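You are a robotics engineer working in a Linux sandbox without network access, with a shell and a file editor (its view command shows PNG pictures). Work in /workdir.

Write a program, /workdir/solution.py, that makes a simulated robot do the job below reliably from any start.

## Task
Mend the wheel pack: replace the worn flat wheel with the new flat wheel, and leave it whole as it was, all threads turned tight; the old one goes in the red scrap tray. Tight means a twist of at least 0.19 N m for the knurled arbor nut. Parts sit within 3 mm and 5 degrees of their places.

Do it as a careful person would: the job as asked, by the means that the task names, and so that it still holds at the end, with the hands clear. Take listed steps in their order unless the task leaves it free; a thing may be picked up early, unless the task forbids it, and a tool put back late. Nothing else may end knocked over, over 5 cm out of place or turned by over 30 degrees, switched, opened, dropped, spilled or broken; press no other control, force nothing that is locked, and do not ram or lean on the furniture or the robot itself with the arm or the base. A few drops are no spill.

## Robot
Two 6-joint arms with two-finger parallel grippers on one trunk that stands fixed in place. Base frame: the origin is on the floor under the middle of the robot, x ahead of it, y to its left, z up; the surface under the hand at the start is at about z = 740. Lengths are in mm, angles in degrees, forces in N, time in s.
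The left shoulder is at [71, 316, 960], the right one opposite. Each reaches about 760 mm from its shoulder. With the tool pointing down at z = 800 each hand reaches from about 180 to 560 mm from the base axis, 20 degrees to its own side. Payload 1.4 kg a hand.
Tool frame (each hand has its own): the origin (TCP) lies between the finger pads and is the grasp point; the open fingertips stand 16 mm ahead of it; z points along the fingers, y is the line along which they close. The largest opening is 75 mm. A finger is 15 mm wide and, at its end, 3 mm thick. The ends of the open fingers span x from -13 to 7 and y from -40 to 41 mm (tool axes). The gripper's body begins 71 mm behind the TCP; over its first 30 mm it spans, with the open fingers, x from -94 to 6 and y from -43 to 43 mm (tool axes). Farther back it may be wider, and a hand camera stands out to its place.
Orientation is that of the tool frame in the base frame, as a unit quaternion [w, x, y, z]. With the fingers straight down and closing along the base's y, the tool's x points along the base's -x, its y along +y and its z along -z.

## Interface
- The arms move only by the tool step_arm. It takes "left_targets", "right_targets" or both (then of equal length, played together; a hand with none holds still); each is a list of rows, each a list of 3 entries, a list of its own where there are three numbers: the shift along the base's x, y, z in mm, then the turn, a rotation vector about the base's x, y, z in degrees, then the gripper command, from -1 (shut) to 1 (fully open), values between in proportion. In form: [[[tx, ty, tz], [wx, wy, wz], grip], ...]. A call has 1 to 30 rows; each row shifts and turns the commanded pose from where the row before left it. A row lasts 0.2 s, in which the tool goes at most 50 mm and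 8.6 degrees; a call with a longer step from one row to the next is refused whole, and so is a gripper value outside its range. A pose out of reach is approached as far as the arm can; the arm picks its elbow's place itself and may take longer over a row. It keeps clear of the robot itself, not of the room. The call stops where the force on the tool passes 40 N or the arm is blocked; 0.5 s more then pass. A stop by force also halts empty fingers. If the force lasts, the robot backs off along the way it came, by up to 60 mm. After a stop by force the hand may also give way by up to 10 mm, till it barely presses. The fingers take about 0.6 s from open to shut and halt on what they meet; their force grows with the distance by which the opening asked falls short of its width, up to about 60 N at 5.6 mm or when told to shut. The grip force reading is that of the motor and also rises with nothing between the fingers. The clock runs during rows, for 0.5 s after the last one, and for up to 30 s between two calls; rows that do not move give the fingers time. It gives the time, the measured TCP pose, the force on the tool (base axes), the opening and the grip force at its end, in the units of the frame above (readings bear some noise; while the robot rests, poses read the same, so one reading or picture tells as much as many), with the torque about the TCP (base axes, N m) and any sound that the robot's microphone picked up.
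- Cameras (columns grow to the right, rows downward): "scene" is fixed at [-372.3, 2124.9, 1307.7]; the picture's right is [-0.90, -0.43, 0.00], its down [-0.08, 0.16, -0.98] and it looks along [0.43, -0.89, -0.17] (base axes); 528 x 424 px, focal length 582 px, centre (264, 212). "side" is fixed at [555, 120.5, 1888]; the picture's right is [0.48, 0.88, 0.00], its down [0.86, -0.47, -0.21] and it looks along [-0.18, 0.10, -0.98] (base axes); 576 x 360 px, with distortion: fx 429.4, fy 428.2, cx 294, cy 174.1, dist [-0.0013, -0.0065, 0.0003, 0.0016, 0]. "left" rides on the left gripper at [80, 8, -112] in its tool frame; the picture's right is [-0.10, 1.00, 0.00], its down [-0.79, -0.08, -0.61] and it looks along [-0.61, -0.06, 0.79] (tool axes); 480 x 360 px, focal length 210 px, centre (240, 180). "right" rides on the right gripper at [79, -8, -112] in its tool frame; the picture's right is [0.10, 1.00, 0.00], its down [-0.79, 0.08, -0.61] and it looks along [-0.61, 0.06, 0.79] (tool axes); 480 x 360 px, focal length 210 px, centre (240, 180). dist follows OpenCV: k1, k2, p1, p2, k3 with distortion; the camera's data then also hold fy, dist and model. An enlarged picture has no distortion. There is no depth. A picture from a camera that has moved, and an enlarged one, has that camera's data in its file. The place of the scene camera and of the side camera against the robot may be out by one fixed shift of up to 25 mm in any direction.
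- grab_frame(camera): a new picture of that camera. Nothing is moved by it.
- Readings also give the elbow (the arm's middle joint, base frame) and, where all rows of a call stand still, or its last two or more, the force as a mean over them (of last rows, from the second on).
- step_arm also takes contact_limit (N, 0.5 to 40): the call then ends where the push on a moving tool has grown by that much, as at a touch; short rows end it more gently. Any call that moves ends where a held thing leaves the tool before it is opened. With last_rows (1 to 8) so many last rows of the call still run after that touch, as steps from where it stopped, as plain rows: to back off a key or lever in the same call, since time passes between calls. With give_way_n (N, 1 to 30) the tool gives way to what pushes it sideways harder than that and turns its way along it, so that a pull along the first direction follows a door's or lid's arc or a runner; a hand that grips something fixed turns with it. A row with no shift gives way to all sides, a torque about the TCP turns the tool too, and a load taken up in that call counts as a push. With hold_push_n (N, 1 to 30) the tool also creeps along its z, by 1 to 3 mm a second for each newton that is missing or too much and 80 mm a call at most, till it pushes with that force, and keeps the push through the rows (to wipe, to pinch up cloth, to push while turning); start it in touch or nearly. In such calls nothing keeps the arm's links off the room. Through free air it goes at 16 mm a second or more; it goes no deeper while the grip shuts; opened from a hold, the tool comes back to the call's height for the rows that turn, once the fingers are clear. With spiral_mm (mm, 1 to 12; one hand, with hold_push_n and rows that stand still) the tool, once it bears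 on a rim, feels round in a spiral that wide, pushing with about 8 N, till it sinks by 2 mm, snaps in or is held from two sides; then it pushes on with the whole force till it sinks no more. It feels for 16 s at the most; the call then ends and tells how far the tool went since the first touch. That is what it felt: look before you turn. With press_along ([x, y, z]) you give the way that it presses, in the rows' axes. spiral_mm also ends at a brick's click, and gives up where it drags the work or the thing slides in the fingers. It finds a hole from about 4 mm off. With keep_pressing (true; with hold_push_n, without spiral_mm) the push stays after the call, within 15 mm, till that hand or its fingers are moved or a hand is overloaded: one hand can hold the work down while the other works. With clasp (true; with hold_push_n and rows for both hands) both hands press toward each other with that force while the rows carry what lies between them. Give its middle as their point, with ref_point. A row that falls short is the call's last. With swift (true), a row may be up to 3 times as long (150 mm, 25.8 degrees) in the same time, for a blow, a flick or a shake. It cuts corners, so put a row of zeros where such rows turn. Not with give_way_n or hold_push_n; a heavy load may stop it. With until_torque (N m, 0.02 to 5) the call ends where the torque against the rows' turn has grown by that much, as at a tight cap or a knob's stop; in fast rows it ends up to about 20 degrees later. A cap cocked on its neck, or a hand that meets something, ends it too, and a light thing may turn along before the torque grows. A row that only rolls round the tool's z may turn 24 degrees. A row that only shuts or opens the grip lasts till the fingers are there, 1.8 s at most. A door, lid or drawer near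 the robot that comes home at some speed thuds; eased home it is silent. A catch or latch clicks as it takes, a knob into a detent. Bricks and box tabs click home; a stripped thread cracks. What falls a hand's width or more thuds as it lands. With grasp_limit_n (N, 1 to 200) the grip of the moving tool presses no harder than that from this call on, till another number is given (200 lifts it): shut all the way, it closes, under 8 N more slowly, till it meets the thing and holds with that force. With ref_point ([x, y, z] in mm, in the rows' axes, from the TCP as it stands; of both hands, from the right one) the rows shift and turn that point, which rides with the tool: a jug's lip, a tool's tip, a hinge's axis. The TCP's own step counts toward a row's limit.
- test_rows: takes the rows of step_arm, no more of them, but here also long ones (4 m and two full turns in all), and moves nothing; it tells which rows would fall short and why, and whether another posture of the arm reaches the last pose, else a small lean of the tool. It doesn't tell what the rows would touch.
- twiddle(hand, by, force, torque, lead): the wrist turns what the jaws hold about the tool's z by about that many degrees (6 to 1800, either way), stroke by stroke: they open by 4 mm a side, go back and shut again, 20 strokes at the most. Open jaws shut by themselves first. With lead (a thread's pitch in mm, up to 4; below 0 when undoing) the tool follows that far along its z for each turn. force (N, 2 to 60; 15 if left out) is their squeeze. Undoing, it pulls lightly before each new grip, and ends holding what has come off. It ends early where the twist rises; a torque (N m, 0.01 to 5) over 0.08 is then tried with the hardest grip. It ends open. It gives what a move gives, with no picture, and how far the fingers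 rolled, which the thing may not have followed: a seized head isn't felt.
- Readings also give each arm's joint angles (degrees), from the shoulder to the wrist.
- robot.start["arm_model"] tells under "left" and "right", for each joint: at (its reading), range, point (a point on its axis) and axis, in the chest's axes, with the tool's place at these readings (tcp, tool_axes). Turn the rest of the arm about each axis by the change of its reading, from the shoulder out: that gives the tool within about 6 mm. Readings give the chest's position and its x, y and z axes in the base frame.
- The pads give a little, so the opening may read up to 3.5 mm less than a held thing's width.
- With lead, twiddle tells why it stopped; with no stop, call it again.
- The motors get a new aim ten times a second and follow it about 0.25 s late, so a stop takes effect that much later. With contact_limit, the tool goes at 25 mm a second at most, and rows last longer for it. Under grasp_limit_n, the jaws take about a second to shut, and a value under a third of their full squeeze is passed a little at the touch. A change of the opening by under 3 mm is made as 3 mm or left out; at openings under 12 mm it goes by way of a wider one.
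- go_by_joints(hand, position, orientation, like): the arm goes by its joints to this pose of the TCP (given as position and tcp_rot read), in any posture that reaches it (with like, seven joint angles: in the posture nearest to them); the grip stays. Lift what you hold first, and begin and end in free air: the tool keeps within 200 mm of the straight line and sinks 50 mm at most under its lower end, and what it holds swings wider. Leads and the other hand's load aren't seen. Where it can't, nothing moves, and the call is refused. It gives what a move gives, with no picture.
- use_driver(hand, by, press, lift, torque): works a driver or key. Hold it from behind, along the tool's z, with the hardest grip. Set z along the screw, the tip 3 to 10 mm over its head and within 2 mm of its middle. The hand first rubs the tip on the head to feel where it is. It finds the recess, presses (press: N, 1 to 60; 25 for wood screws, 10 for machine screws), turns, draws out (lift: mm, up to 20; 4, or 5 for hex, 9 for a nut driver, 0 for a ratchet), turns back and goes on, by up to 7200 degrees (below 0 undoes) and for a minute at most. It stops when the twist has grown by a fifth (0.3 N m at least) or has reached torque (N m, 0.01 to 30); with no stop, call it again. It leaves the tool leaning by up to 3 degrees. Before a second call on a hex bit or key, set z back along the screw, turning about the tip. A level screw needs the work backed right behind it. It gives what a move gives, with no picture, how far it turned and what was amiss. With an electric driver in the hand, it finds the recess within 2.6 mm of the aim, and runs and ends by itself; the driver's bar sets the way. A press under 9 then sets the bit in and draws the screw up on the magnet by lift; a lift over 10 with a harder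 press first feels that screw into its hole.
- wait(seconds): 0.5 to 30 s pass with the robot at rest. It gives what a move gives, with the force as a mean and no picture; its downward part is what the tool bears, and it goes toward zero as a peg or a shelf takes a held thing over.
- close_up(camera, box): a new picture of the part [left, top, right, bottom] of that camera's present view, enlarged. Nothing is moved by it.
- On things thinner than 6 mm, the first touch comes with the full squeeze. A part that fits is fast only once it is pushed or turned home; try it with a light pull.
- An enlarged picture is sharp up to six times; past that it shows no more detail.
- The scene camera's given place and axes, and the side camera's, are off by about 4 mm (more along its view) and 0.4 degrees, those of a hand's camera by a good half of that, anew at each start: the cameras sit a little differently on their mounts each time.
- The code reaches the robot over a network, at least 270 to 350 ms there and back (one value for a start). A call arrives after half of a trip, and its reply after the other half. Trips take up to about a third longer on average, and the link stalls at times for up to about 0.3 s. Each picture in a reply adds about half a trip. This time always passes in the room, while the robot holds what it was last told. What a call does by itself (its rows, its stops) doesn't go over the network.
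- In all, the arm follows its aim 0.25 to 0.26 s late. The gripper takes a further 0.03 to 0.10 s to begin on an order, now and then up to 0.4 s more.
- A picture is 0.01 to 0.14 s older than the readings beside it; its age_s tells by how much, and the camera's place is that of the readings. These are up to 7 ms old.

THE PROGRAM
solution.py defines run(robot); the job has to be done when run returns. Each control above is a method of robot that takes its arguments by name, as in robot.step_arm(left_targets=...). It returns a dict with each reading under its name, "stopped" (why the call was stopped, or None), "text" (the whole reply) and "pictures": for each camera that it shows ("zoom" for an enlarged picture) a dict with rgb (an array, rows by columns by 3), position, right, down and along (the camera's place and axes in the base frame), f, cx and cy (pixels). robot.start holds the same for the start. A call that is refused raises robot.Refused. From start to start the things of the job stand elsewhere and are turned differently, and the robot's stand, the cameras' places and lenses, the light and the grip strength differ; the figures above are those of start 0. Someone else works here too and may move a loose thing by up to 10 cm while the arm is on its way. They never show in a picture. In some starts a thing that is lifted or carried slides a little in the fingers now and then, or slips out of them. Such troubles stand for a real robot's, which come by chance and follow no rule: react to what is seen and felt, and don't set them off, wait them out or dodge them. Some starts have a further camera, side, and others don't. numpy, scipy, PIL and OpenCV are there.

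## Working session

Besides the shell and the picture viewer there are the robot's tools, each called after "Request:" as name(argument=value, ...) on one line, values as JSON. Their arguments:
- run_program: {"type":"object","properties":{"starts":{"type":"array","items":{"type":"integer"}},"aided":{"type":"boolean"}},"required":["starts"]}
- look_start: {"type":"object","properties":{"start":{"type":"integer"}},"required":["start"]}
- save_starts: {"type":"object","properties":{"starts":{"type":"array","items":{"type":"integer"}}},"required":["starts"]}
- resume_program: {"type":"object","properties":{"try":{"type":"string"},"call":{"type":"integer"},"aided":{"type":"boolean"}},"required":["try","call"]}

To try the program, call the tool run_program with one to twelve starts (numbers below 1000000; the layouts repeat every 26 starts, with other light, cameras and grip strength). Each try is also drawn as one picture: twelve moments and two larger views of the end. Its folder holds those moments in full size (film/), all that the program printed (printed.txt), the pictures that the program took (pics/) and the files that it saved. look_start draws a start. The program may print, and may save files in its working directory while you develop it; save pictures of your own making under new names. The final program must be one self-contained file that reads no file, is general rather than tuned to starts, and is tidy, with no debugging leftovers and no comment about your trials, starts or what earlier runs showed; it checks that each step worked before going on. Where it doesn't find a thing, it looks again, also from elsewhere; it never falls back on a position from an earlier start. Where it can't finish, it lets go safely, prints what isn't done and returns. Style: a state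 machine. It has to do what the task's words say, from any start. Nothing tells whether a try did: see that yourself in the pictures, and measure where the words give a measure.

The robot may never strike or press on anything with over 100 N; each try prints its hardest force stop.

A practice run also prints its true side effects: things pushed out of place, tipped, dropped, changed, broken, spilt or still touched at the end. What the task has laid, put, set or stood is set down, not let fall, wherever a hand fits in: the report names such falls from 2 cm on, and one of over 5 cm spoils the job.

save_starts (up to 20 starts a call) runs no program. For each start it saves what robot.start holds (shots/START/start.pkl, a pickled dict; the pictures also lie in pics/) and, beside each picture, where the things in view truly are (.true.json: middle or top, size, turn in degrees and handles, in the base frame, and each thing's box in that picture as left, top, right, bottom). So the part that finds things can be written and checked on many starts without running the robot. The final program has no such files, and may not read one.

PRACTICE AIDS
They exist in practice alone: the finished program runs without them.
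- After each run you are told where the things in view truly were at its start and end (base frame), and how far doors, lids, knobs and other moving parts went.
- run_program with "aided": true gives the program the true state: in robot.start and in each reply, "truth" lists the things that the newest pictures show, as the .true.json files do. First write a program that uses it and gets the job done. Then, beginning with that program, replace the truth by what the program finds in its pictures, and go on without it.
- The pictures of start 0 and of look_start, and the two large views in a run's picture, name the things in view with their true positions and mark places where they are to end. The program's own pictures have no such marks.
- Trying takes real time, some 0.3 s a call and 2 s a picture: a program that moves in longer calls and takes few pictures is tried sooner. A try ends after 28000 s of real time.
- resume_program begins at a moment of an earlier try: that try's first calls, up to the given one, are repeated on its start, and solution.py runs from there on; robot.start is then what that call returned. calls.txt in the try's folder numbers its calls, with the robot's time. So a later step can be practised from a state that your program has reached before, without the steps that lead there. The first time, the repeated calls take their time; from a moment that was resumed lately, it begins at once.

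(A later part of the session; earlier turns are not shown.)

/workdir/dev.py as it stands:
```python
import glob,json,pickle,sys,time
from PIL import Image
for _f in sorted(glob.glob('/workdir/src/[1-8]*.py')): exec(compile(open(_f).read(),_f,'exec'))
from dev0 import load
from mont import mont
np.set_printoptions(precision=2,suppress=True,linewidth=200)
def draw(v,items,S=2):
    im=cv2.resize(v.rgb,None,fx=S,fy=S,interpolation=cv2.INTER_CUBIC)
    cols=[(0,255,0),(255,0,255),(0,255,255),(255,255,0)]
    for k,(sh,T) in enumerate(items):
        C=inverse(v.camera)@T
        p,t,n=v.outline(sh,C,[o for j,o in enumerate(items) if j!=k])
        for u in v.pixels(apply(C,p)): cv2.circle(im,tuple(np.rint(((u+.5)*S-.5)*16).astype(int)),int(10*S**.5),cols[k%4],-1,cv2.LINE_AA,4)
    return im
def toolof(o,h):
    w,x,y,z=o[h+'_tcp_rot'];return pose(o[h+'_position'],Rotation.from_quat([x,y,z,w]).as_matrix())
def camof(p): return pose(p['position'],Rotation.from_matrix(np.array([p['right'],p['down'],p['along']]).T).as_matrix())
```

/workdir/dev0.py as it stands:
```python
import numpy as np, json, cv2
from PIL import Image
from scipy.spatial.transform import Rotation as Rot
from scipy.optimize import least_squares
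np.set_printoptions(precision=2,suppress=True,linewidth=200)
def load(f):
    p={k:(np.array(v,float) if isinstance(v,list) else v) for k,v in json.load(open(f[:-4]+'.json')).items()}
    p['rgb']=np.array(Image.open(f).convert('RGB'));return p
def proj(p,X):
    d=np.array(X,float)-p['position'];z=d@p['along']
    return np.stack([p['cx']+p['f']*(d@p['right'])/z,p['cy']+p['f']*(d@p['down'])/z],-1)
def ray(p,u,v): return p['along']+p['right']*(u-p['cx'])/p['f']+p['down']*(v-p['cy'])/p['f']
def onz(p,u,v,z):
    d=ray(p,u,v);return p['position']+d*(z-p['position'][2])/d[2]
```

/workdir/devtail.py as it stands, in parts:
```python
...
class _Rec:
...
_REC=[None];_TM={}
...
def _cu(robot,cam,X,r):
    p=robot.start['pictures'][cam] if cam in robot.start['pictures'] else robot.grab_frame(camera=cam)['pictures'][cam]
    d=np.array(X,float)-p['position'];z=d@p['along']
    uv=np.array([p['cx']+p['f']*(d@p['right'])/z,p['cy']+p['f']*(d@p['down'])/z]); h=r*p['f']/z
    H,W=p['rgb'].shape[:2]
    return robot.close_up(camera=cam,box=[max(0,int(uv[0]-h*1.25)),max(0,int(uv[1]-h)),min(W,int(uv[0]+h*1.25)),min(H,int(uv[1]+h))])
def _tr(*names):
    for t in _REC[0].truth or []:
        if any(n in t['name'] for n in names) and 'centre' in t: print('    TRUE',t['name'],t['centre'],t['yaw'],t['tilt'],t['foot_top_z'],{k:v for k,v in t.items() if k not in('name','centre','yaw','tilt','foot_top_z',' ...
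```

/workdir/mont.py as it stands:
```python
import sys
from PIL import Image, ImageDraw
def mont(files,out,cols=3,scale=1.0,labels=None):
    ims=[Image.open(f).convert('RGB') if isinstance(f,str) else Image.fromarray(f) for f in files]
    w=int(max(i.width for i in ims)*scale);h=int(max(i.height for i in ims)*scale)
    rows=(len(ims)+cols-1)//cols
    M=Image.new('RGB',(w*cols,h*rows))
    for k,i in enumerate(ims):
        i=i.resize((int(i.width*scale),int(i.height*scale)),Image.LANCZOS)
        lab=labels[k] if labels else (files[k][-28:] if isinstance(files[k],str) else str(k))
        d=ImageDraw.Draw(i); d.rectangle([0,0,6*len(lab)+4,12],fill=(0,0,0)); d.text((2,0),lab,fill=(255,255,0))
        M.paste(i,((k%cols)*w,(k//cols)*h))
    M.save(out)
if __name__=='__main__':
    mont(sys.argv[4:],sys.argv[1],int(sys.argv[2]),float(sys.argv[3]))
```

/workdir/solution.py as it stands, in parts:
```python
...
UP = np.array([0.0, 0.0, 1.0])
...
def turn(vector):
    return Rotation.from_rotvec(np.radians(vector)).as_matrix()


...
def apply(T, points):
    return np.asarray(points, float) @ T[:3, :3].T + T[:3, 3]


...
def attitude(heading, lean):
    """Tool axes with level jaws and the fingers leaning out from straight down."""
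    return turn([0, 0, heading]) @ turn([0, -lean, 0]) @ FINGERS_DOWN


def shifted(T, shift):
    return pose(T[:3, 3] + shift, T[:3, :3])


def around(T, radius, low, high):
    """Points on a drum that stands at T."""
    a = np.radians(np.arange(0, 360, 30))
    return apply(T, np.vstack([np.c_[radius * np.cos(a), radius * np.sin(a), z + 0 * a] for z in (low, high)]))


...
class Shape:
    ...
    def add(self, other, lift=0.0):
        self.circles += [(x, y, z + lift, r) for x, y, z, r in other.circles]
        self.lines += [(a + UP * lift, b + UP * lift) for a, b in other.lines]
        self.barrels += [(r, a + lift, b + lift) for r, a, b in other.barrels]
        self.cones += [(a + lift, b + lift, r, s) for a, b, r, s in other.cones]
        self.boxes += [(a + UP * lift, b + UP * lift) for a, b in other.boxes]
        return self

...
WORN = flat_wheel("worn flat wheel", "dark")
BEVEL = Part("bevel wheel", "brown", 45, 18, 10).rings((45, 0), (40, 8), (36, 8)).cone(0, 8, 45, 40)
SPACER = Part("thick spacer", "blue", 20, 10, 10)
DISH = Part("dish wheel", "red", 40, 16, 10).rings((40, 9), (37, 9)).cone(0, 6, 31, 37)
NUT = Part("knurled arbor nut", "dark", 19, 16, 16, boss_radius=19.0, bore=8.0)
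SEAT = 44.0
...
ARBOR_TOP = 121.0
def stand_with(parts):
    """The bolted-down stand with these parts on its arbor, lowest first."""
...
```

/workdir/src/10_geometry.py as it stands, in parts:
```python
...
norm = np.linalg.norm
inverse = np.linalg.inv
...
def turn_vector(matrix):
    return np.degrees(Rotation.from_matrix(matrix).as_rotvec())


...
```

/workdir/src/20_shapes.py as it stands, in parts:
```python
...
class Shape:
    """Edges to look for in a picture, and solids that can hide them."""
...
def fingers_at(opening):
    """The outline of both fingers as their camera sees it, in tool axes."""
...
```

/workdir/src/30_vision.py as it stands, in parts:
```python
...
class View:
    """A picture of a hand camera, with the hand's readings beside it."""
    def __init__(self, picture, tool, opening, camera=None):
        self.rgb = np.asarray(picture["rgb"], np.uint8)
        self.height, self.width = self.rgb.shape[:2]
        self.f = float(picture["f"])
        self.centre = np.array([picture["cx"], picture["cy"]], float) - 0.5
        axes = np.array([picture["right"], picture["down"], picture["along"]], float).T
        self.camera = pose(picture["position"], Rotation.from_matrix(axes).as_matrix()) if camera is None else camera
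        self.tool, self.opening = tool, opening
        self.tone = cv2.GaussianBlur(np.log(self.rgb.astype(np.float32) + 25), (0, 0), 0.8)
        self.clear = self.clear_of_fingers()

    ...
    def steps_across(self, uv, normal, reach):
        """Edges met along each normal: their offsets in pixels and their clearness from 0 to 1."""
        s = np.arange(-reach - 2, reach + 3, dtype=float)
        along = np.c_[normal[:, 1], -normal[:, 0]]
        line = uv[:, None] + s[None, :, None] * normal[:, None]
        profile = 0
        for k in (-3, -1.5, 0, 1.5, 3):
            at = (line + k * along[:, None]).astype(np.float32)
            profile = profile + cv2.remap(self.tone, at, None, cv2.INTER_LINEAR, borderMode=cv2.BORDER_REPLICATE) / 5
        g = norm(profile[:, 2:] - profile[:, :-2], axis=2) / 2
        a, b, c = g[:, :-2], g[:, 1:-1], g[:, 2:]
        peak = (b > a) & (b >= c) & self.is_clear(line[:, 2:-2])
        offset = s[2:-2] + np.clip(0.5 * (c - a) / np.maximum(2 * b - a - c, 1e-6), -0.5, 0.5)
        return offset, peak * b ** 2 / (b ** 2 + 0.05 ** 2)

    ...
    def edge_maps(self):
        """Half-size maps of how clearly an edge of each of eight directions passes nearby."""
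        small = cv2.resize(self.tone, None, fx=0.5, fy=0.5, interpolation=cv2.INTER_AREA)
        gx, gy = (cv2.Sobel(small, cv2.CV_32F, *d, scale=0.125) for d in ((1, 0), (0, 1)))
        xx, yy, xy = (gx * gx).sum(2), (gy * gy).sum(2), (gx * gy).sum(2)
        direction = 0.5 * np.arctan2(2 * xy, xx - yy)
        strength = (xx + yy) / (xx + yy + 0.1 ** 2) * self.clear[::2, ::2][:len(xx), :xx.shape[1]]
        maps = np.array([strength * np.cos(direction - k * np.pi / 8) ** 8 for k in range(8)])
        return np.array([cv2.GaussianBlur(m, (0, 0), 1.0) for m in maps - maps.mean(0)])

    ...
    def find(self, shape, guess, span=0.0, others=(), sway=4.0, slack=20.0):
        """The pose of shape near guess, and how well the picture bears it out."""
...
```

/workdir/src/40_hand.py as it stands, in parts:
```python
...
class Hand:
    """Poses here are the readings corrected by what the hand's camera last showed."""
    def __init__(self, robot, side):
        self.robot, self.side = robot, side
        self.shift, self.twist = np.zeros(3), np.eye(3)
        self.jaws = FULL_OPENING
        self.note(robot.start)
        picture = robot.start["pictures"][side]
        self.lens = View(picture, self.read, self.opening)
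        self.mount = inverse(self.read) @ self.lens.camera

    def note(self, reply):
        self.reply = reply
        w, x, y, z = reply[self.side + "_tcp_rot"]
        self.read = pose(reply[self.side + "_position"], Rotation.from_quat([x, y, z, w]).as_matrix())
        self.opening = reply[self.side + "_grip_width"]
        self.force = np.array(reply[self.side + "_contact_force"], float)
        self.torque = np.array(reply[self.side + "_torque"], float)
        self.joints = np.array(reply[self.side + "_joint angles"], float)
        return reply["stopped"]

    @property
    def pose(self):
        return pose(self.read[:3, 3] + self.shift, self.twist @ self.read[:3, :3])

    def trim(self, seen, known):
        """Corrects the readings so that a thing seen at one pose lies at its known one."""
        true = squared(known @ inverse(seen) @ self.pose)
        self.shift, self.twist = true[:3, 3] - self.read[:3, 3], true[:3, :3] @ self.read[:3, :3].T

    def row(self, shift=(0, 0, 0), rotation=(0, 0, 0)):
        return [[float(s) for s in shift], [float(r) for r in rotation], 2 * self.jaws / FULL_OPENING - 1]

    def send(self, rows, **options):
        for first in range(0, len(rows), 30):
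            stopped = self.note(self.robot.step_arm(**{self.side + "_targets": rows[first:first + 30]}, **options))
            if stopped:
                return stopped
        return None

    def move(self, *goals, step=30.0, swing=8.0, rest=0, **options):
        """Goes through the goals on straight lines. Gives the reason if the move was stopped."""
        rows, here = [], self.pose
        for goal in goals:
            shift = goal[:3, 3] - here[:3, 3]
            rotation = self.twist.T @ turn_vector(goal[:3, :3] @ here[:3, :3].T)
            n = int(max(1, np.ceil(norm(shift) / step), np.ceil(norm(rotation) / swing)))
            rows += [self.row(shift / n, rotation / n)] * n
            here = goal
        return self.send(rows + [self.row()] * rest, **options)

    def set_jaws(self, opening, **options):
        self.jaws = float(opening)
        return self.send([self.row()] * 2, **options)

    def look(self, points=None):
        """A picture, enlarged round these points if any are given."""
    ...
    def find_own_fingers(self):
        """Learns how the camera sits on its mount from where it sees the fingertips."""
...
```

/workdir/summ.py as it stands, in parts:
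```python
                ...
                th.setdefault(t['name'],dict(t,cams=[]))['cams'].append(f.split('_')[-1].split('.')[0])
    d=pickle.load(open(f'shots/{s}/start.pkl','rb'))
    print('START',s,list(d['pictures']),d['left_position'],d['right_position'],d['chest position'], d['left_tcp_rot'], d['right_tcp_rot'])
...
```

Request:
run_program(starts=[4], aided=true)

```text
start 4: the program ran to its end; ended at 307 s after 125 calls; force stops 0; side effects: none; picture: runs/006_start4/film.png
truly, at the start (base frame, mm): new flat wheel middle [484.0, -94.0, 750.0], turned -114.0 degrees; bevel wheel middle [553.0, 315.0, 814.0], turned -90.0 degrees; thick spacer middle [553.0, 315.0, 828.0], turned -90.0 degrees; dish wheel middle [553.0, 315.0, 841.0], turned -90.0 degrees; knurled arbor nut middle [553.0, 315.0, 857.0], turned -90.0 degrees; worn flat wheel middle [553.0, 315.0, 794.0], turned -90.0 degrees; red scrap tray top [513.0, -255.0, 744.0], turned -90.0 degrees; desk code reader middle [503.0, 55.0, 769.0], turned -80.0 degrees; red scrap tray middle [513.0, -255.0, 751.0], turned -90.0 degrees
truly, at the end (base frame, mm): new flat wheel middle [484.0, -94.0, 750.0], turned -114.0 degrees; bevel wheel middle [553.0, 315.0, 814.0], turned -88.0 degrees; thick spacer middle [553.0, 315.0, 828.0], turned -83.0 degrees; dish wheel middle [553.0, 315.0, 841.0], turned -159.0 degrees; knurled arbor nut middle [553.0, 315.0, 866.0], turned -123.0 degrees; worn flat wheel middle [553.0, 315.0, 794.0], turned -90.0 degrees; red scrap tray top [513.0, -255.0, 744.0], turned -90.0 degrees; wheel pack leaflet middle [792.0, 173.0, 873.0], turned -84.0 degrees; desk code reader middle [503.0, 55.0, 769.0], turned -80.0 degrees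; red scrap tray middle [513.0, -255.0, 751.0], turned -90.0 degrees
 n22 [-0.2  7.2 -0. ] [  10.6   -2.7 -179.8]  -> [553.2, 318.9, 871.8] F [-2.5, -0.3, 0.9] T [0.02, 0.0, 0.03] w 54.4 0.0  
  @112 find stand s=0.68 at [552.94 314.41 741.07] d [-0.06 -0.59  1.07] rot [-0.29 -0.28  0.35]
  @112 find knurled arbor nut s=0.54 at [552.42 314.4  849.78] d [-0.02  0.61  0.47] rot [ 1.53  0.62 -0.14]
   nut [553.01 314.43 848.7 ] [0.03 0.15 0.99] in tool [-0.48  1.08  5.15] trim [-0.74 -0.45 -2.38] [ 1.25  3.67 -0.65]
    TRUE knurled arbor nut [553.0, 315.0, 866.0] -121.0 0 [858.0, 874.0] 
#113 step l n1 [0.5 0.6 0. ] [-0.6 -0.1  0.2]  -> [555.3, 319.2, 871.9] F [-7.5, -1.3, -1.0] T [0.0, 0.01, 0.0] w 54.4 0.1  
#114 step l n2 [0. 0. 0.] [0. 0. 0.] {'grasp_limit_n': 30} -> [554.7, 319.2, 870.1] F [6.7, 0.5, 0.6] T [-0.02, 0.03, -0.01] w 37.4 31.7  
#115 step l n22 [-1.  -7.8  2.5] [-11.7   3.7 179.9]  -> [553.4, 310.9, 872.0] F [6.3, 0.6, 0.2] T [0.01, 0.03, 0.03] w 37.4 30.6  
#116 step l n2 [0. 0. 0.] [0. 0. 0.]  -> [553.2, 310.9, 871.6] F [-0.3, 1.0, -0.1] T [0.01, 0.01, 0.01] w 54.4 0.1  
#117 step l n22 [0.5 8.6 0.2] [  11.4   -4.  -179.6]  -> [553.6, 320.1, 871.4] F [-6.8, -0.7, -0.1] T [-0.01, -0.03, 0.08] w 54.4 0.0  
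  @118 find stand s=0.68 at [552.81 314.86 739.26] d [-0.19 -0.14 -0.74] rot [ 0.1  -0.03 -0.02]
  @118 find knurled arbor nut s=0.47 at [552.77 314.58 850.12] d [0.01 0.49 2.16] rot [ 0.43 -1.89  0.24]
   nut [553.02 314.92 850.86] [-0.    0.14  0.99] in tool [-2.05 -0.13  3.65] trim [-0.48 -0.07 -1.65] [ 1.14  3.7  -0.63]
    TRUE knurled arbor nut [552.0, 313.0, 866.0] 58.0 0 [858.0, 874.0] 
#119 step l n1 [-0.1 -1.   1.8] [-0.  -0.  -0.2]  -> [554.5, 319.4, 873.7] F [-11.5, -0.1, -1.4] T [0.03, -0.05, 0.02] w 54.4 0.0  
#120 step l n2 [0. 0. 0.] [0. 0. 0.] {'grasp_limit_n': 30} -> [554.1, 319.2, 873.5] F [0.2, 0.1, 0.3] T [-0.04, 0.02, -0.01] w 37.4 30.7  
#121 step l n22 [-0.6 -8.1  0.5] [-11.5   3.3 179.6]  -> [554.6, 309.8, 874.6] F [11.0, 0.7, 0.3] T [0.02, 0.11, -0.11] w 37.4 30.5  
#122 step l n2 [0. 0. 0.] [0. 0. 0.]  -> [554.4, 310.3, 874.1] F [0.0, -0.2, 0.5] T [0.01, -0.02, 0.0] w 54.4 0.0  
#123 step l n22 [-0.9  8.8 -0.9] [  11.6   -3.4 -179.1]  -> [553.1, 319.6, 873.1] F [-3.2, -0.3, -0.1] T [0.07, -0.04, 0.09] w 54.4 0.0  
#124 step l n4 [ 0.  0. 20.] [0. 0. 0.]  -> [553.4, 319.7, 893.8] F [-10.3, -0.8, -2.2] T [0.04, -0.05, 0.02] w 54.4 0.1  
    TRUE knurled arbor nut [553.0, 315.0, 866.0] -123.0 0 [858.0, 874.0] 
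{'step_arm': array([ 99.  , 368.49]), 'close_up': array([26.  , 30.02])}
```

```bash
cd /workdir; R=runs/006_start4; sed -n 2,3p $R/printed.txt; grep -E "TRUE|   nut|find knur" $R/printed.txt | sed 's/knurled arbor //' | cut -c1-62 | sed 's/ at \[.*//' | paste - - - ; python3 mont.py v/a.png 4 0.85 $(ls $R/pics/*zoom.png | sed -n '1p;12p;20p;$p')
```

```text
  @2 find stand s=0.93 at [328.65 403.2  978.95] d [-0.35  1.2  -0.85] rot [-0.01 -0.06  0.11]
True [  78.93    6.44 -113.09]
  @6 find nut s=0.87	   nut [552.93 314.39 847.85] [0. 0. 1.] in tool [-0.73  0.8  	    TRUE nut [553.0, 315.0, 857.0] -90.0 0 [849.0, 865.0] 
  @8 find nut s=0.89	   nut [552.99 314.27 848.03] [-0.  0.  1.] in tool [-4.88  1.	    TRUE nut [553.0, 315.0, 857.0] -90.0 0 [849.0, 865.0] 
  @14 find nut s=0.83	   nut [552.73 315.04 849.13] [-0.01  0.    1.  ] in tool [-3.	    TRUE nut [553.0, 315.0, 858.0] 89.0 0 [850.0, 866.0] 
  @20 find nut s=0.76	   nut [552.85 315.76 850.42] [-0.01 -0.    1.  ] in tool [-2.	    TRUE nut [553.0, 315.0, 859.0] -91.0 0 [851.0, 867.0] 
  @26 find nut s=0.76	   nut [552.41 313.24 849.33] [0.   0.02 1.  ] in tool [-2.94 	    TRUE nut [553.0, 315.0, 860.0] 90.0 0 [852.0, 868.0] 
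  @32 find nut s=0.76	   nut [552.37 313.21 850.1 ] [0.   0.02 1.  ] in tool [-3.87 	    TRUE nut [553.0, 315.0, 860.0] -90.0 0 [852.0, 868.0] 
  @38 find nut s=0.76	   nut [552.53 314.3  851.63] [-0.01  0.01  1.  ] in tool [-1.	    TRUE nut [553.0, 315.0, 861.0] 89.0 0 [853.0, 869.0] 
  @44 find nut s=0.75	   nut [552.48 313.64 851.95] [-0.    0.02  1.  ] in tool [-4.	    TRUE nut [553.0, 315.0, 862.0] -91.0 0 [854.0, 870.0] 
  @50 find nut s=0.76	   nut [552.42 312.54 851.94] [0.   0.02 1.  ] in tool [-5.13 	    TRUE nut [553.0, 315.0, 863.0] 89.0 0 [855.0, 871.0] 
  @56 find nut s=0.79	   nut [552.31 312.69 852.74] [-0.    0.02  1.  ] in tool [-4.	    TRUE nut [553.0, 315.0, 863.0] -92.0 0 [855.0, 871.0] 
  @62 find nut s=0.74	   nut [552.47 313.26 854.02] [-0.   -0.03  1.  ] in tool [-2.	    TRUE nut [553.0, 315.0, 864.0] 88.0 0 [856.0, 872.0] 
  @66 find nut s=0.71	   nut [552.81 319.46 852.98] [-0.02 -0.03  1.  ] in tool [-4.	    TRUE nut [553.0, 315.0, 865.0] -93.0 0 [857.0, 873.0] 
  @68 find nut s=0.70	   nut [553.03 319.66 852.93] [-0.03 -0.01  1.  ] in tool [-5.	    TRUE nut [553.0, 315.0, 865.0] -93.0 0 [857.0, 873.0] 
  @72 find nut s=0.74	   nut [552.49 313.86 854.95] [-0.    0.02  1.  ] in tool [-3.	    TRUE nut [553.0, 315.0, 865.0] -93.0 0 [857.0, 873.0] 
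  @76 find nut s=0.76	   nut [552.82 318.36 854.69] [-0.    0.03  1.  ] in tool [-4.	    TRUE nut [553.0, 315.0, 866.0] 86.0 0 [858.0, 874.0] 
  @78 find nut s=0.73	   nut [552.82 319.56 853.86] [-0.    0.02  1.  ] in tool [-5.	    TRUE nut [553.0, 315.0, 866.0] 86.0 0 [858.0, 874.0] 
  @82 find nut s=0.53	   nut [552.83 313.7  846.22] [-0.02  0.12  0.99] in tool [ 1.	    TRUE nut [553.0, 315.0, 866.0] 86.0 0 [858.0, 874.0] 
  @88 find nut s=0.53	   nut [552.97 314.6  848.84] [0.02 0.15 0.99] in tool [ 0.38 	    TRUE nut [553.0, 315.0, 866.0] -120.0 0 [858.0, 874.0] 
  @94 find nut s=0.50	   nut [553.12 313.64 847.82] [0.04 0.16 0.99] in tool [ 0.27 	    TRUE nut [553.0, 315.0, 866.0] 60.0 0 [858.0, 874.0] 
  @100 find nut s=0.52	   nut [552.88 314.87 849.84] [0.02 0.18 0.98] in tool [-1.11 	    TRUE nut [553.0, 315.0, 866.0] -120.0 0 [858.0, 874.0] 
  @106 find nut s=0.50	   nut [553.02 313.82 848.23] [0.02 0.17 0.98] in tool [ 0.31 	    TRUE nut [553.0, 315.0, 866.0] 59.0 0 [858.0, 874.0] 
  @112 find nut s=0.54	   nut [553.01 314.43 848.7 ] [0.03 0.15 0.99] in tool [-0.48 	    TRUE nut [553.0, 315.0, 866.0] -121.0 0 [858.0, 874.0] 
  @118 find nut s=0.47	   nut [553.02 314.92 850.86] [-0.    0.14  0.99] in tool [-2.	    TRUE nut [552.0, 313.0, 866.0] 58.0 0 [858.0, 874.0] 
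    TRUE nut [553.0, 315.0, 866.0] -123.0 0 [858.0, 874.0] 		
```

View /workdir/v/a.png

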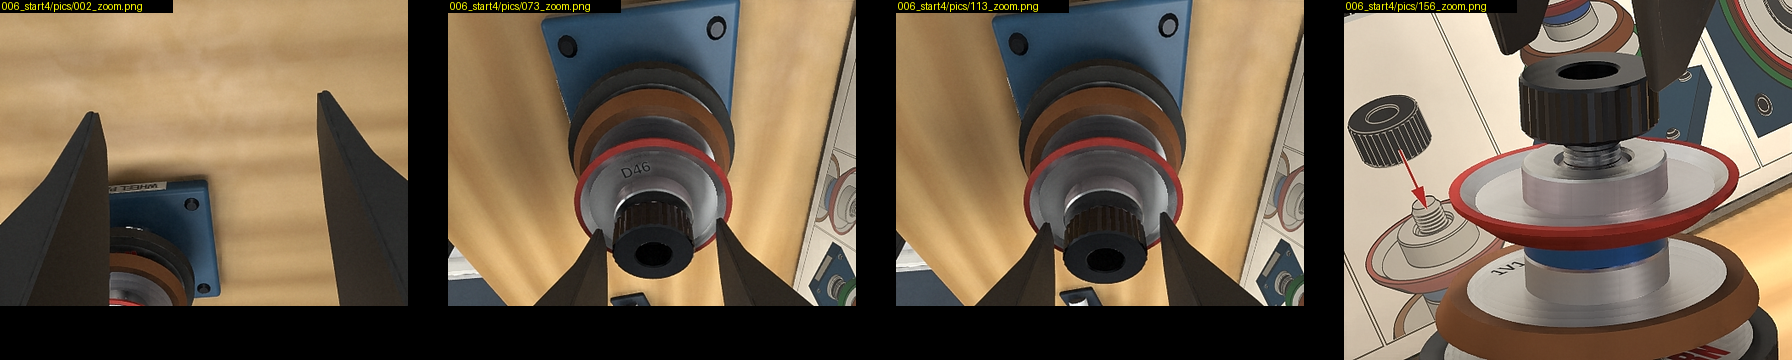

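```bash
cd /workdir; python3 - <<'E'
f='/workdir/src/30_vision.py';s=open(f).read()
s=s.replace("self.tone = cv2.GaussianBlur(np.log(self.rgb.astype(np.float32) + 25), (0, 0), 0.8)","self.tone = cv2.GaussianBlur(self.rgb.astype(np.float32) + 25, (0, 0), 0.8)")
s=s.replace("        return offset, peak * b ** 2 / (b ** 2 + 0.05 ** 2)","        contrast = norm(np.log(profile[:, 3:-1] / profile[:, 1:-3]), axis=2) / 2\n        return offset, peak * contrast ** 2 / (contrast ** 2 + 0.05 ** 2)")
s=s.replace("small = cv2.resize(self.tone, None, fx=0.5, fy=0.5, interpolation=cv2.INTER_AREA)","small = np.log(cv2.resize(self.tone, None, fx=0.5, fy=0.5, interpolation=cv2.INTER_AREA))")
open(f,'w').write(s)
E
python3 fingfit.py | tail -1
cat > mountstat.py <<'E'
from dev import *
for h in ('left','right'):
    D=[]
    for s in range(26):
        d=pickle.load(open(f'shots/{s}/start.pkl','rb'));T0=toolof(d,h)
        v=View(d['pictures'][h],T0,d[h+'_grip_width']);v.clear[3:-3,3:-3]=True
        T,sc=v.find(fingers_at(v.opening),T0,8,sway=.2,slack=3);E=inverse(T0)@T
        D.append(np.r_[E[:3,3],turn_vector(E[:3,:3]),sc])
    D=np.array(D);print(h,D.mean(0),D.std(0),np.abs(D).max(0),D[:,-1].min())
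E
python3 mountstat.py; sed -n '/^#73 /,/^#87 /p' runs/006_start4/printed.txt | grep '^#' | cut -c1-170
```

```text
[  0.39   1.19   0.93  -6.03  16.06 -28.65   5.4    2.94   5.69   7.55 -11.68   6.14  14.95  16.88] 0.818206808551481
left [ 0.51 -0.18 -2.7  -0.   -0.02  0.    0.95] [2.14 1.18 2.33 0.03 0.01 0.02 0.01] [5.54 2.41 7.87 0.06 0.03 0.04 0.97] 0.917487463795457
right [ 0.78 -0.03 -3.19  0.   -0.01 -0.    0.95] [2.13 1.73 2.41 0.03 0.01 0.02 0.02] [4.96 3.25 7.78 0.06 0.03 0.05 0.98] 0.8977539286334724
#73 step l n1 [-0.2  0.1  0.8] [-0.9 -0.2  0. ]  -> [554.2, 318.6, 876.8] F [11.7, 0.3, 0.5] T [0.08, 0.03, 0.0] w 54.4 0.1  
#74 step l n2 [0. 0. 0.] [0. 0. 0.] {'grasp_limit_n': 30} -> [555.2, 319.2, 876.9] F [1.8, -0.1, -0.2] T [0.19, 0.04, 0.05] w 37.1 30.2  
#75 step l n22 [ 0.7 -8.1  1.7] [ -9.4   3.5 179.6]  -> [554.7, 312.6, 877.6] F [-12.3, 1.6, 0.2] T [-0.06, -0.44, -0.07] w 37.1 30.3  
#77 step l n4 [0. 0. 4.] [0. 0. 0.]  -> [554.5, 312.3, 878.2] F [-13.2, 2.0, -4.8] T [-0.18, -0.41, -0.04] w 37.1 30.4  
#79 step l n1 [-0.   0.  -0.1] [ 0.  -0.3 -0.1]  -> [554.6, 312.3, 878.3] F [-11.0, 2.3, -3.3] T [-0.19, -0.43, -0.01] w 37.1 30.1  
#80 step l n2 [0. 0. 0.] [0. 0. 0.]  -> [555.1, 312.0, 879.9] F [7.4, 0.6, 0.0] T [0.02, 0.01, 0.02] w 54.4 0.0  
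#81 step l n22 [-0.1  6.6 -2.6] [   8.9   -1.5 -179.3]  -> [556.1, 317.3, 879.4] F [7.6, -0.7, -0.1] T [-0.02, -0.05, 0.03] w 54.4 0.1  
#83 step l n2 [ -0.8   1.5 -10.1] [-1.  -0.2 -0.5]  -> [553.9, 319.1, 867.7] F [6.6, 0.0, 1.4] T [0.05, 0.05, 0.03] w 54.4 0.2  
#84 step l n2 [0. 0. 0.] [0. 0. 0.] {'grasp_limit_n': 30} -> [554.8, 318.9, 868.5] F [-7.9, -0.7, -1.1] T [-0.01, -0.06, -0.01] w 37.8 30.8  
#85 step l n22 [ 0.5 -8.1  1.6] [ -9.4   3.7 180. ]  -> [554.6, 312.0, 869.6] F [12.3, 0.5, 1.4] T [-0.04, 0.1, -0.07] w 37.8 30.6  
#86 step l n2 [0. 0. 0.] [0. 0. 0.]  -> [555.0, 311.6, 869.8] F [-2.7, 0.7, -0.8] T [0.04, 0.0, -0.03] w 54.0 0.1  
#87 step l n22 [ 0.3  7.2 -0.5] [   9.2   -4.  -179.7]  -> [555.8, 317.6, 869.4] F [9.7, -0.1, 0.2] T [0.01, 0.05, -0.03] w 54.0 0.0  
```

```bash
cd /workdir; python3 - <<'E'
f='/workdir/src/40_hand.py';s=open(f).read()
s=s.replace("        self.note(robot.start)\n","        self.note(robot.start)\n        self.aim = self.read\n")
s=s.replace('''        picture = robot.start["pictures"][side]
''','''        picture = robot.start["pictures"].get(side) or robot.grab_frame(camera=side)["pictures"][side]
''')
s=s.replace('''            stopped = self.note(self.robot.step_arm(**{self.side + "_targets": rows[first:first + 30]}, **options))
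            if stopped:
                return stopped
''','''            batch = rows[first:first + 30]
            stopped = self.note(self.robot.step_arm(**{self.side + "_targets": batch}, **options))
            if stopped:
                self.aim = self.read
                return stopped
            for shift, rotation, _ in batch:
                self.aim = pose(self.aim[:3, 3] + shift, turn(rotation) @ self.aim[:3, :3])
''')
s=s.replace('''def move(self, *goals, step=30.0, swing=8.0, rest=0, **options):''','''def move(self, *goals, step=30.0, swing=8.5, rest=0, fine=False, **options):''')
s=s.replace('''        rows, here = [], self.pose
''','''        rows, here = [], pose(self.aim[:3, 3] + self.shift, self.twist @ self.aim[:3, :3])
        if fine:
            here = shifted(here, 0.7 * self.lag)
''')
s=s.replace('''    def trim(''','''    @property
    def lag(self):
        """How far the tool stands from where it was told to go."""
        return self.read[:3, 3] - self.aim[:3, 3]

    def trim(''')
open(f,'w').write(s)
E
cat > exp1.py <<'E'
TIP=np.array([5,0,16.])
def grip_pose(P,heading,lean,ahead=4):
    R=attitude(heading,lean)
    return pose(P-turn([0,0,heading])@[ahead,0,0]-R@TIP,R)
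def run(robot):
    robot=_REC[0]=_Rec(robot)
    L=Hand(robot,'left')
    L.jaws=54
    L.move(shifted(L.pose,[0,0,30]),pose([400,400,960],attitude(0,0)))
    print(L.find_own_fingers(),L.mount[:3,3])
    S=pose([553,315,740]);stack=[WORN,BEVEL,SPACER,DISH,NUT]
    L.move(pose([520,315,920],attitude(0,18)))
    T,s=L.look(around(S,70,0,125)).find(stand_with(stack[:-1]),S,30);L.trim(T,S)
    spots=[(400,330),(420,440),(480,170),(400,220),(500,490)]
    for spot in spots:
        part=stack.pop();st=stand_with(stack);z=SEAT+sum(p.height for p in stack)+(9 if part is NUT else 0)
        N=S@pose([0,0,z]);full=stand_with(stack).add(part,z)
        def see():
            v=L.look(np.vstack([around(S,75,0,20),around(S,30,100,140)]))
            T,s=v.find(full,S,8);L.trim(T,S);print('   trim',L.shift,turn_vector(L.twist))
        G=grip_pose(apply(N,[0,0,part.height-part.boss_height+(4 if part is NUT else 2)]),0,18)
        A=G.copy();A[2,3]=905
        L.move(A,shifted(G,UP*18));see()
        L.move(G,step=10);see()
        L.move(G,fine=True)
        L.set_jaws(0,grasp_limit_n=40);see();_tr(part.name)
        _cu(robot,'scene',apply(N,[0,0,10]),50)
        L.move(shifted(L.pose,UP*(ARBOR_TOP+8-z)),step=6);_tr(part.name)
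        held=inverse(G)@N
        v=L.look(np.vstack([around(S,75,0,20),around(L.pose@held,part.radius+6,0,part.height)]))
        W,s=v.find(part,L.pose@held,5);held=inverse(L.pose)@W
        T,s=v.find(st,S,8,others=[(part,W)]);L.trim(T,S);print('   trim',L.shift,turn_vector(L.twist),'part',(L.pose@held)[:3,3],(L.pose@held)[:3,2])
        _cu(robot,'scene',[553,315,835],60)
        D=pose([*spot,740])@inverse(held);D=pose(D[:3,3],G[:3,:3]);D[:3,3]+=np.array([*spot,740])-(D@held)[:3,3]
        A=D.copy();A[2,3]=L.pose[2,3]
        L.move(A,shifted(D,UP*12));_tr(part.name)
        L.move(shifted(D,-UP*10),step=4,contact_limit=6);_tr(part.name);print('   touch',(L.pose@held)[:3,3],L.lag)
        L.set_jaws(54)
        W=L.pose@held
        L.move(shifted(L.pose,UP*30))
        W,s=L.look(around(W,part.radius+6,0,part.height)).find(part,W,8);_tr(part.name)
        _cu(robot,'scene',[*spot,750],45)
        A[2,3]=905;L.move(A)
    L.move(pose([553,315,885],attitude(0,25)))
    L.look(around(S,40,30,125)).find(stand_with([]),S,8)
    _cu(robot,'scene',[553,315,825],50)
    print(_TM)
E
cat src/[1-8]*.py devtail.py exp1.py > solution.py
```

```text
(no output)
```

Request:
resume_program(try="006_start4", call=124, aided=true)

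```text
start 4: the program ran to its end; ended at 442 s after 114 calls; force stops 0; side effects: none; picture: runs/007_start4/film.png
truly, at the start (base frame, mm): new flat wheel middle [484.0, -94.0, 750.0], turned -114.0 degrees; bevel wheel middle [553.0, 315.0, 814.0], turned -90.0 degrees; thick spacer middle [553.0, 315.0, 828.0], turned -90.0 degrees; dish wheel middle [553.0, 315.0, 841.0], turned -90.0 degrees; knurled arbor nut middle [553.0, 315.0, 857.0], turned -90.0 degrees; worn flat wheel middle [553.0, 315.0, 794.0], turned -90.0 degrees; red scrap tray top [513.0, -255.0, 744.0], turned -90.0 degrees; desk code reader middle [503.0, 55.0, 769.0], turned -80.0 degrees; red scrap tray middle [513.0, -255.0, 751.0], turned -90.0 degrees
truly, at the end (base frame, mm): thin spacer middle [553.0, 315.0, 780.0], turned -90.0 degrees; new flat wheel middle [484.0, -94.0, 750.0], turned -114.0 degrees; bevel wheel middle [397.0, 224.0, 749.0], turned -89.0 degrees; thick spacer middle [479.0, 177.0, 745.0], turned -85.0 degrees; dish wheel middle [420.0, 434.0, 748.0], turned -159.0 degrees; knurled arbor nut middle [390.0, 330.0, 748.0], turned -123.0 degrees; worn flat wheel middle [496.0, 481.0, 750.0], turned -89.0 degrees; red scrap tray top [513.0, -255.0, 744.0], turned -90.0 degrees; wheel pack leaflet middle [792.0, 173.0, 873.0], turned -84.0 degrees; desk code reader middle [503.0, 55.0, 769.0], turned -80.0 degrees; red scrap tray middle [513.0, -255.0, 751.0], turned -90.0 degrees
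{'grasp_limit_n': 40} -> [553.5, 315.2, 816.4] F [4.5, 0.7, 1.7] T [-0.03, 0.08, -0.02] w 39.6 35.9  
  @96 find stand s=0.73 at [552.87 314.97 740.6 ] d [-0.13 -0.03  0.6 ] rot [0.04 0.05 0.22]
   trim [-3.3  -0.15 -3.66] [0.82 2.95 0.22]
    TRUE worn flat wheel [553.0, 315.0, 795.0] -90.0 0 [784.0, 805.0] 
#99 step l n15 [ 2.9  0.4 86.5] [ 0.2 -0.4  0.2]  -> [554.4, 315.8, 900.7] F [-1.0, 0.2, -3.6] T [-0.02, -0.04, -0.03] w 39.6 35.9  
    TRUE worn flat wheel [554.0, 315.0, 878.0] -90.0 0 [867.0, 889.0] 
  @100 find worn flat wheel s=0.76 at [554.43 315.61 868.04] d [-1.1  -0.12 -0.27] rot [-0.03 -0.06  0.  ]
  @100 find stand s=0.71 at [555.36 315.49 741.31] d [2.36 0.49 1.31] rot [-0.33 -2.2   0.5 ]
   trim [ 0.32 -1.52 -4.92] [ 1.17  5.15 -0.29] part [556.93 314.39 866.68] [ 0.03 -0.01  1.  ]
#103 step l n11 [ -56.9  176.4 -115.5] [-0.5 -1.7  0.5]  -> [496.6, 491.0, 787.4] F [0.9, 0.2, -0.6] T [0.03, 0.07, 0.01] w 39.6 35.9  
    TRUE worn flat wheel [498.0, 482.0, 765.0] -89.0 2 [752.0, 778.0] 
#104 step l n6 [ -0.  -0. -22.] [-0. -0.  0.] {'contact_limit': 6} -> [495.1, 490.2, 778.9] F [3.8, 2.8, -4.1] T [0.04, 0.02, 0.01] w 39.6 36.2 stopped in row 3 (left hand): the force on the tool changed by as much as was asked; the commanded pose now lies on the row's line, as far along as the tool got ["stopped in row 3 (left hand): the force on the tool changed by as much as was asked; the commanded pose now lies on the row's line, as far along as the tool got"]
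    TRUE worn flat wheel [496.0, 481.0, 756.0] -89.0 2 [743.0, 769.0] 
   touch [498.11 488.6  744.92] [0. 0. 0.]
#105 step l n2 [0. 0. 0.] [0. 0. 0.]  -> [497.3, 491.3, 779.2] F [4.4, 1.5, -1.9] T [0.03, 0.07, -0.02] w 54.4 0.1  
#106 step l n2 [ 2.2  1.1 30.3] [ 0.2 -0.6  0.1]  -> [499.4, 493.6, 810.7] F [0.6, 0.5, -2.3] T [0.04, 0.01, 0.04] w 54.4 0.1  
  @107 find worn flat wheel s=0.80 at [495.55 492.25 739.78] d [-5.06  2.44 -5.46] rot [1.9  1.57 0.03]
    TRUE worn flat wheel [496.0, 481.0, 750.0] -89.0 0 [740.0, 761.0] 
#110 step l n4 [ -0.7   0.3 100.7] [-0.2 -0.2 -0.4]  -> [499.2, 495.4, 910.2] F [0.0, -1.3, -2.7] T [0.02, -0.06, 0.04] w 54.4 0.1  
#111 step l n7 [  56.1 -175.1  -20. ] [ 0.  -7.   0.1]  -> [556.2, 320.2, 891.4] F [-5.5, -0.2, 0.1] T [-0.04, 0.06, -0.08] w 54.4 0.1  
  @112 find stand s=0.64 at [552.39 317.62 740.27] d [-0.61  2.62  0.27] rot [ 0.37  1.08 -0.22]
{'grab_frame': array([17.  , 29.67]), 'step_arm': array([ 53.  , 119.78]), 'close_up': array([44.  , 52.08])}
```

```bash
cd /workdir; R=runs/007_start4; grep -E "find|TRUE|touch|contact|trim" $R/printed.txt | sed 's/knurled arbor //; s/stopped in row.*//' | cut -c1-135 | head -64; ls $R/pics/*zoom.png | wc -l; python3 - <<'E'
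from dev import *
fs=[f for f in sorted(glob.glob('runs/007_start4/pics/*zoom.png')) if Image.open(f).height>400]
print(fs[-17:])
fs=fs[-16:]
mont([fs[i] for i in (3,6,9,12,1,4,7,15)],'v/a.png',4,.85)
E
```

```text
  @3 find stand s=0.87 at [399.72 401.12 959.68] d [-0.28  1.92 -0.82] rot [0.2  0.01 0.04]
  @5 find stand s=0.68 at [566.66 314.1  744.66] d [13.66 -0.9   4.66] rot [-0.66 -4.07  0.06]
  @7 find stand s=0.69 at [554.93 315.64 742.92] d [1.93 0.64 2.92] rot [-0.15 -0.15  0.1 ]
   trim [-2.6  -2.14 -4.91] [ 0.82  4.23 -0.16]
  @9 find stand s=0.69 at [552.24 315.05 739.36] d [-0.76  0.05 -0.64] rot [-0.03  0.28 -0.13]
   trim [-2.52 -2.28 -4.28] [ 0.84  3.95 -0.02]
  @12 find stand s=0.68 at [553.07 314.86 739.94] d [ 0.07 -0.14 -0.06] rot [ 0.22 -0.25 -0.03]
   trim [-1.99 -1.62 -4.21] [0.63 4.2  0.  ]
    TRUE nut [553.0, 315.0, 867.0] -123.0 0 [859.0, 875.0] 
    TRUE nut [552.0, 315.0, 873.0] -123.0 1 [864.0, 881.0] 
  @16 find nut s=0.79 at [557.51 314.39 860.78] d [ 6.68 -0.43 -1.5 ] rot [-0.19 -2.51  0.05]
  @16 find stand s=0.71 at [553.55 314.51 740.19] d [ 0.55 -0.49  0.19] rot [-0.   -0.38  0.08]
   trim [-1.59 -1.12 -4.35] [ 0.63  4.58 -0.08] part [557.76 314.88 860.57] [-0.02  0.01  1.  ]
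    TRUE nut [393.0, 330.0, 764.0] -123.0 0 [756.0, 772.0] 
#20 step l n6 [  0.  -0. -22.] [-0.  0. -0.] {'contact_limit': 6} -> [388.0, 330.8, 760.3] F [-4.3, -0.7, 3.0] T [0.06, -0.05, -0.01] w
    TRUE nut [390.0, 330.0, 748.0] -123.0 0 [740.0, 756.0] 
   touch [397.03 329.3  733.65] [0. 0. 0.]
  @23 find nut s=0.74 at [395.96 329.53 733.4 ] d [-1.76 -1.12 -0.24] rot [0.25 1.02 0.03]
    TRUE nut [390.0, 330.0, 748.0] -123.0 0 [740.0, 756.0] 
  @28 find stand s=0.70 at [552.53 313.9  739.21] d [-0.47 -1.1  -0.79] rot [ 0.02  0.44 -0.35]
   trim [-2.2  -0.01 -3.59] [0.6  4.14 0.27]
  @30 find stand s=0.70 at [553.19 314.79 739.71] d [ 0.19 -0.21 -0.29] rot [-0.05 -0.06 -0.06]
   trim [-2.26  0.1  -3.29] [0.65 4.21 0.33]
  @33 find stand s=0.68 at [553.08 315.22 740.29] d [0.08 0.22 0.29] rot [-0.08  0.12 -0.16]
   trim [-2.58 -0.3  -3.59] [0.72 4.09 0.49]
    TRUE dish wheel [553.0, 315.0, 841.0] -159.0 0 [833.0, 849.0] 
    TRUE dish wheel [555.0, 315.0, 874.0] -159.0 0 [866.0, 883.0] 
  @37 find dish wheel s=0.76 at [555.19 315.85 867.63] d [-1.99 -0.05  0.59] rot [ 0.13  1.36 -0.01]
  @37 find stand s=0.72 at [552.96 315.87 741.88] d [-0.04  0.87  1.88] rot [-0.02 -0.17  0.51]
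   trim [-2.1  -1.21 -5.47] [ 0.76  4.25 -0.02] part [555.59 314.92 865.74] [0.01 0.   1.  ]
    TRUE dish wheel [421.0, 434.0, 764.0] -159.0 1 [755.0, 774.0] 
#41 step l n6 [ -0.   0. -22.] [0. 0. 0.] {'contact_limit': 6} -> [420.0, 441.6, 767.7] F [1.3, 0.5, -1.0] T [0.02, -0.11, -0.07] w 38.
    TRUE dish wheel [420.0, 434.0, 749.0] -159.0 1 [739.0, 758.0] 
   touch [420.25 440.32 738.12] [0. 0. 0.]
  @44 find dish wheel s=0.85 at [419.67 441.03 738.11] d [-0.87  1.16 -0.01] rot [ 1.24 -0.19 -0.07]
    TRUE dish wheel [420.0, 434.0, 748.0] -159.0 0 [740.0, 756.0] 
  @49 find stand s=0.71 at [553.39 315.01 738.63] d [ 0.39  0.01 -1.37] rot [-0.01 -0.08 -0.22]
   trim [-2.32 -1.24 -4.09] [0.76 4.33 0.2 ]
  @51 find stand s=0.70 at [553.35 315.8  740.19] d [0.35 0.8  0.19] rot [ 0.12 -0.05  0.56]
   trim [-2.59 -1.8  -4.28] [ 0.66  4.38 -0.37]
  @54 find stand s=0.69 at [552.57 314.64 739.54] d [-0.43 -0.36 -0.46] rot [-0.1   0.09 -0.45]
   trim [-2.33 -1.64 -3.82] [0.75 4.29 0.08]
    TRUE thick spacer [553.0, 314.0, 828.0] -85.0 0 [823.0, 833.0] 
    TRUE thick spacer [556.0, 315.0, 872.0] -84.0 0 [867.0, 877.0] 
  @58 find thick spacer s=0.75 at [559.64 314.23 864.49] d [ 2.87 -0.23 -3.35] rot [ 0.62 -1.11  0.  ]
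  @58 find stand s=0.71 at [552.45 314.44 740.57] d [-0.55 -0.56  0.57] rot [0.08 0.15 0.15]
   trim [-2.15 -0.88 -4.39] [ 0.67  4.14 -0.07] part [559.86 314.94 863.94] [-0.03 -0.01  1.  ]
    TRUE thick spacer [479.0, 177.0, 763.0] -85.0 1 [758.0, 769.0] 
#62 step l n6 [ -0.   0. -22.] [-0.  0. -0.] {'contact_limit': 6} -> [477.0, 171.2, 774.2] F [-0.3, -0.3, -1.1] T [-0.01, 0.0, -0.05] w
    TRUE thick spacer [478.0, 177.0, 756.0] -85.0 1 [751.0, 762.0] 
   touch [481.93 169.95 747.7 ] [0. 0. 0.]
  @65 find thick spacer s=0.73 at [478.16 168.17 738.54] d [-3.77 -2.08 -9.26] rot [-0.74  1.56 -0.05]
    TRUE thick spacer [479.0, 177.0, 745.0] -85.0 0 [740.0, 750.0] 
  @70 find stand s=0.67 at [552.04 313.64 739.39] d [-0.96 -1.36 -0.61] rot [-0.25  0.83 -0.49]
   trim [-2.81 -0.04 -3.85] [0.9  3.32 0.43]
  @72 find stand s=0.70 at [554.55 315.83 739.61] d [ 1.55  0.83 -0.39] rot [ 0.21 -1.02  0.48]
   trim [-2.69 -0.46 -3.32] [ 0.71  4.34 -0.06]
  @75 find stand s=0.68 at [553.17 315.34 740.35] d [0.17 0.34 0.35] rot [0.01 0.1  0.55]
   trim [-3.01 -0.74 -3.68] [ 0.72  4.24 -0.61]
    TRUE bevel wheel [553.0, 314.0, 814.0] -89.0 0 [805.0, 823.0] 
    TRUE bevel wheel [553.0, 314.0, 875.0] -89.0 1 [865.0, 884.0] 
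  @79 find bevel wheel s=0.64 at [552.14 313.76 866.69] d [ 0.87 -0.11  0.76] rot [-0.17  0.39 -0.05]
  @79 find stand s=0.77 at [552.34 314.05 741.13] d [-0.66 -0.95  1.13] rot [-0.17 -0.48 -0.69]
   trim [-1.07 -0.31 -4.77] [0.87 4.73 0.08] part [553.86 314.33 865.56] [ 0.02 -0.    1.  ]
44
['runs/007_start4/pics/171_zoom.png', 'runs/007_start4/pics/175_zoom.png', 'runs/007_start4/pics/182_zoom.png', 'runs/007_start4/pics/192_zoom.png', 'runs/007_start4/pics/196_zoom.png', 'runs/007_start4/pics/203_zoom.png', 'runs/007_start4/pics/213_zoom.png', 'runs/007_start4/pics/217_zoom.png', 'runs/007_start4/pics/224_zoom.png', 'runs/007_start4/pics/234_zoom.png', 'runs/007_start4/pics/238_zoom.png', 'runs/007_start4/pics/245_zoom.png', 'runs/007_start4/pics/255_zoom.png', 'runs/007_start4/pics/259_zoom.png', 'runs/007_start4/pics/266_zoom.png', 'runs/007_start4/pics/271_zoom.png']
```

View /workdir/v/a.png

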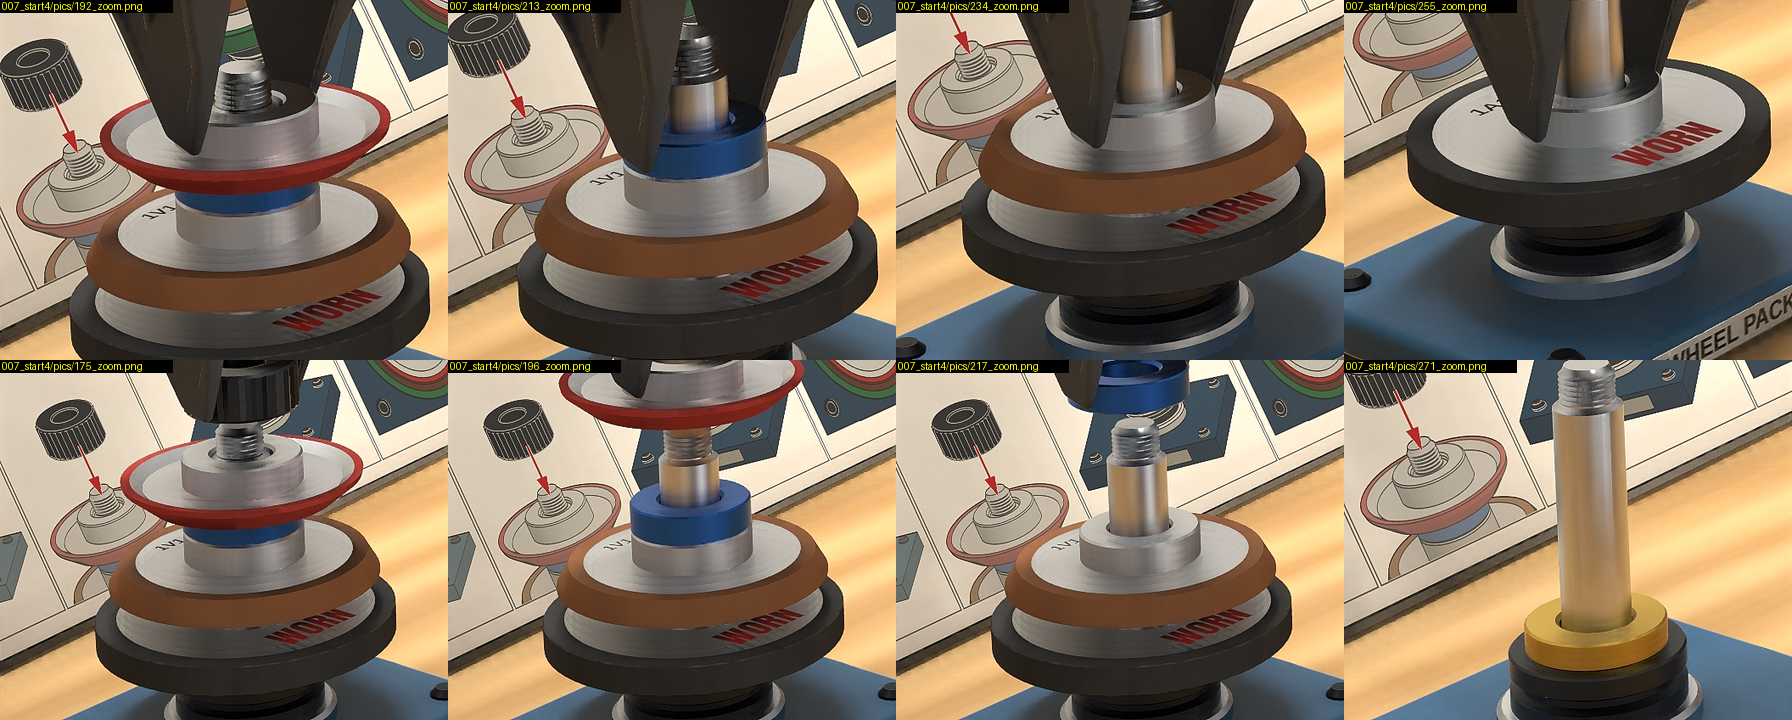

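```bash
cd /workdir; cat >> dev.py <<'E'
def _sh(d):
    s=Shape();s.__dict__.update(d);return s
def finds(run):
    out=[];f=open(f'/workdir/runs/{run}/finds.pkl','rb')
    while True:
        try: r=pickle.load(f)
        except Exception: break
        r['shape']=_sh(r['shape'])
        if 'others' in r['k']: r['k']['others']=[(_sh(o),w) for o,w in r['k']['others']]
        r['name']=getattr(r['shape'],'name','stand');out.append(r)
    return out
def viewof(r):
    C=r['camera']
    return View(dict(rgb=cv2.imdecode(r['png'],1),f=r['f'],cx=r['centre'][0]+.5,cy=r['centre'][1]+.5,right=C[:3,0],down=C[:3,1],along=C[:3,2],position=C[:3,3]),r['tool'],r['opening'])
E
python3 - <<'E'
from dev import *
F=finds('007_start4')
ims=[]
for n in (23,44,65,86,107,112):
    rs=[r for r in F if r['n']==n]
    v=viewof(rs[0]);v.rgb=(255*(v.rgb/255.)**.7).astype(np.uint8)
    ims.append(draw(v,[(r['shape'],r['T']) for r in rs],1.35))
mont(ims,'v/a.png',3)
E
```

```text
(no output)
```

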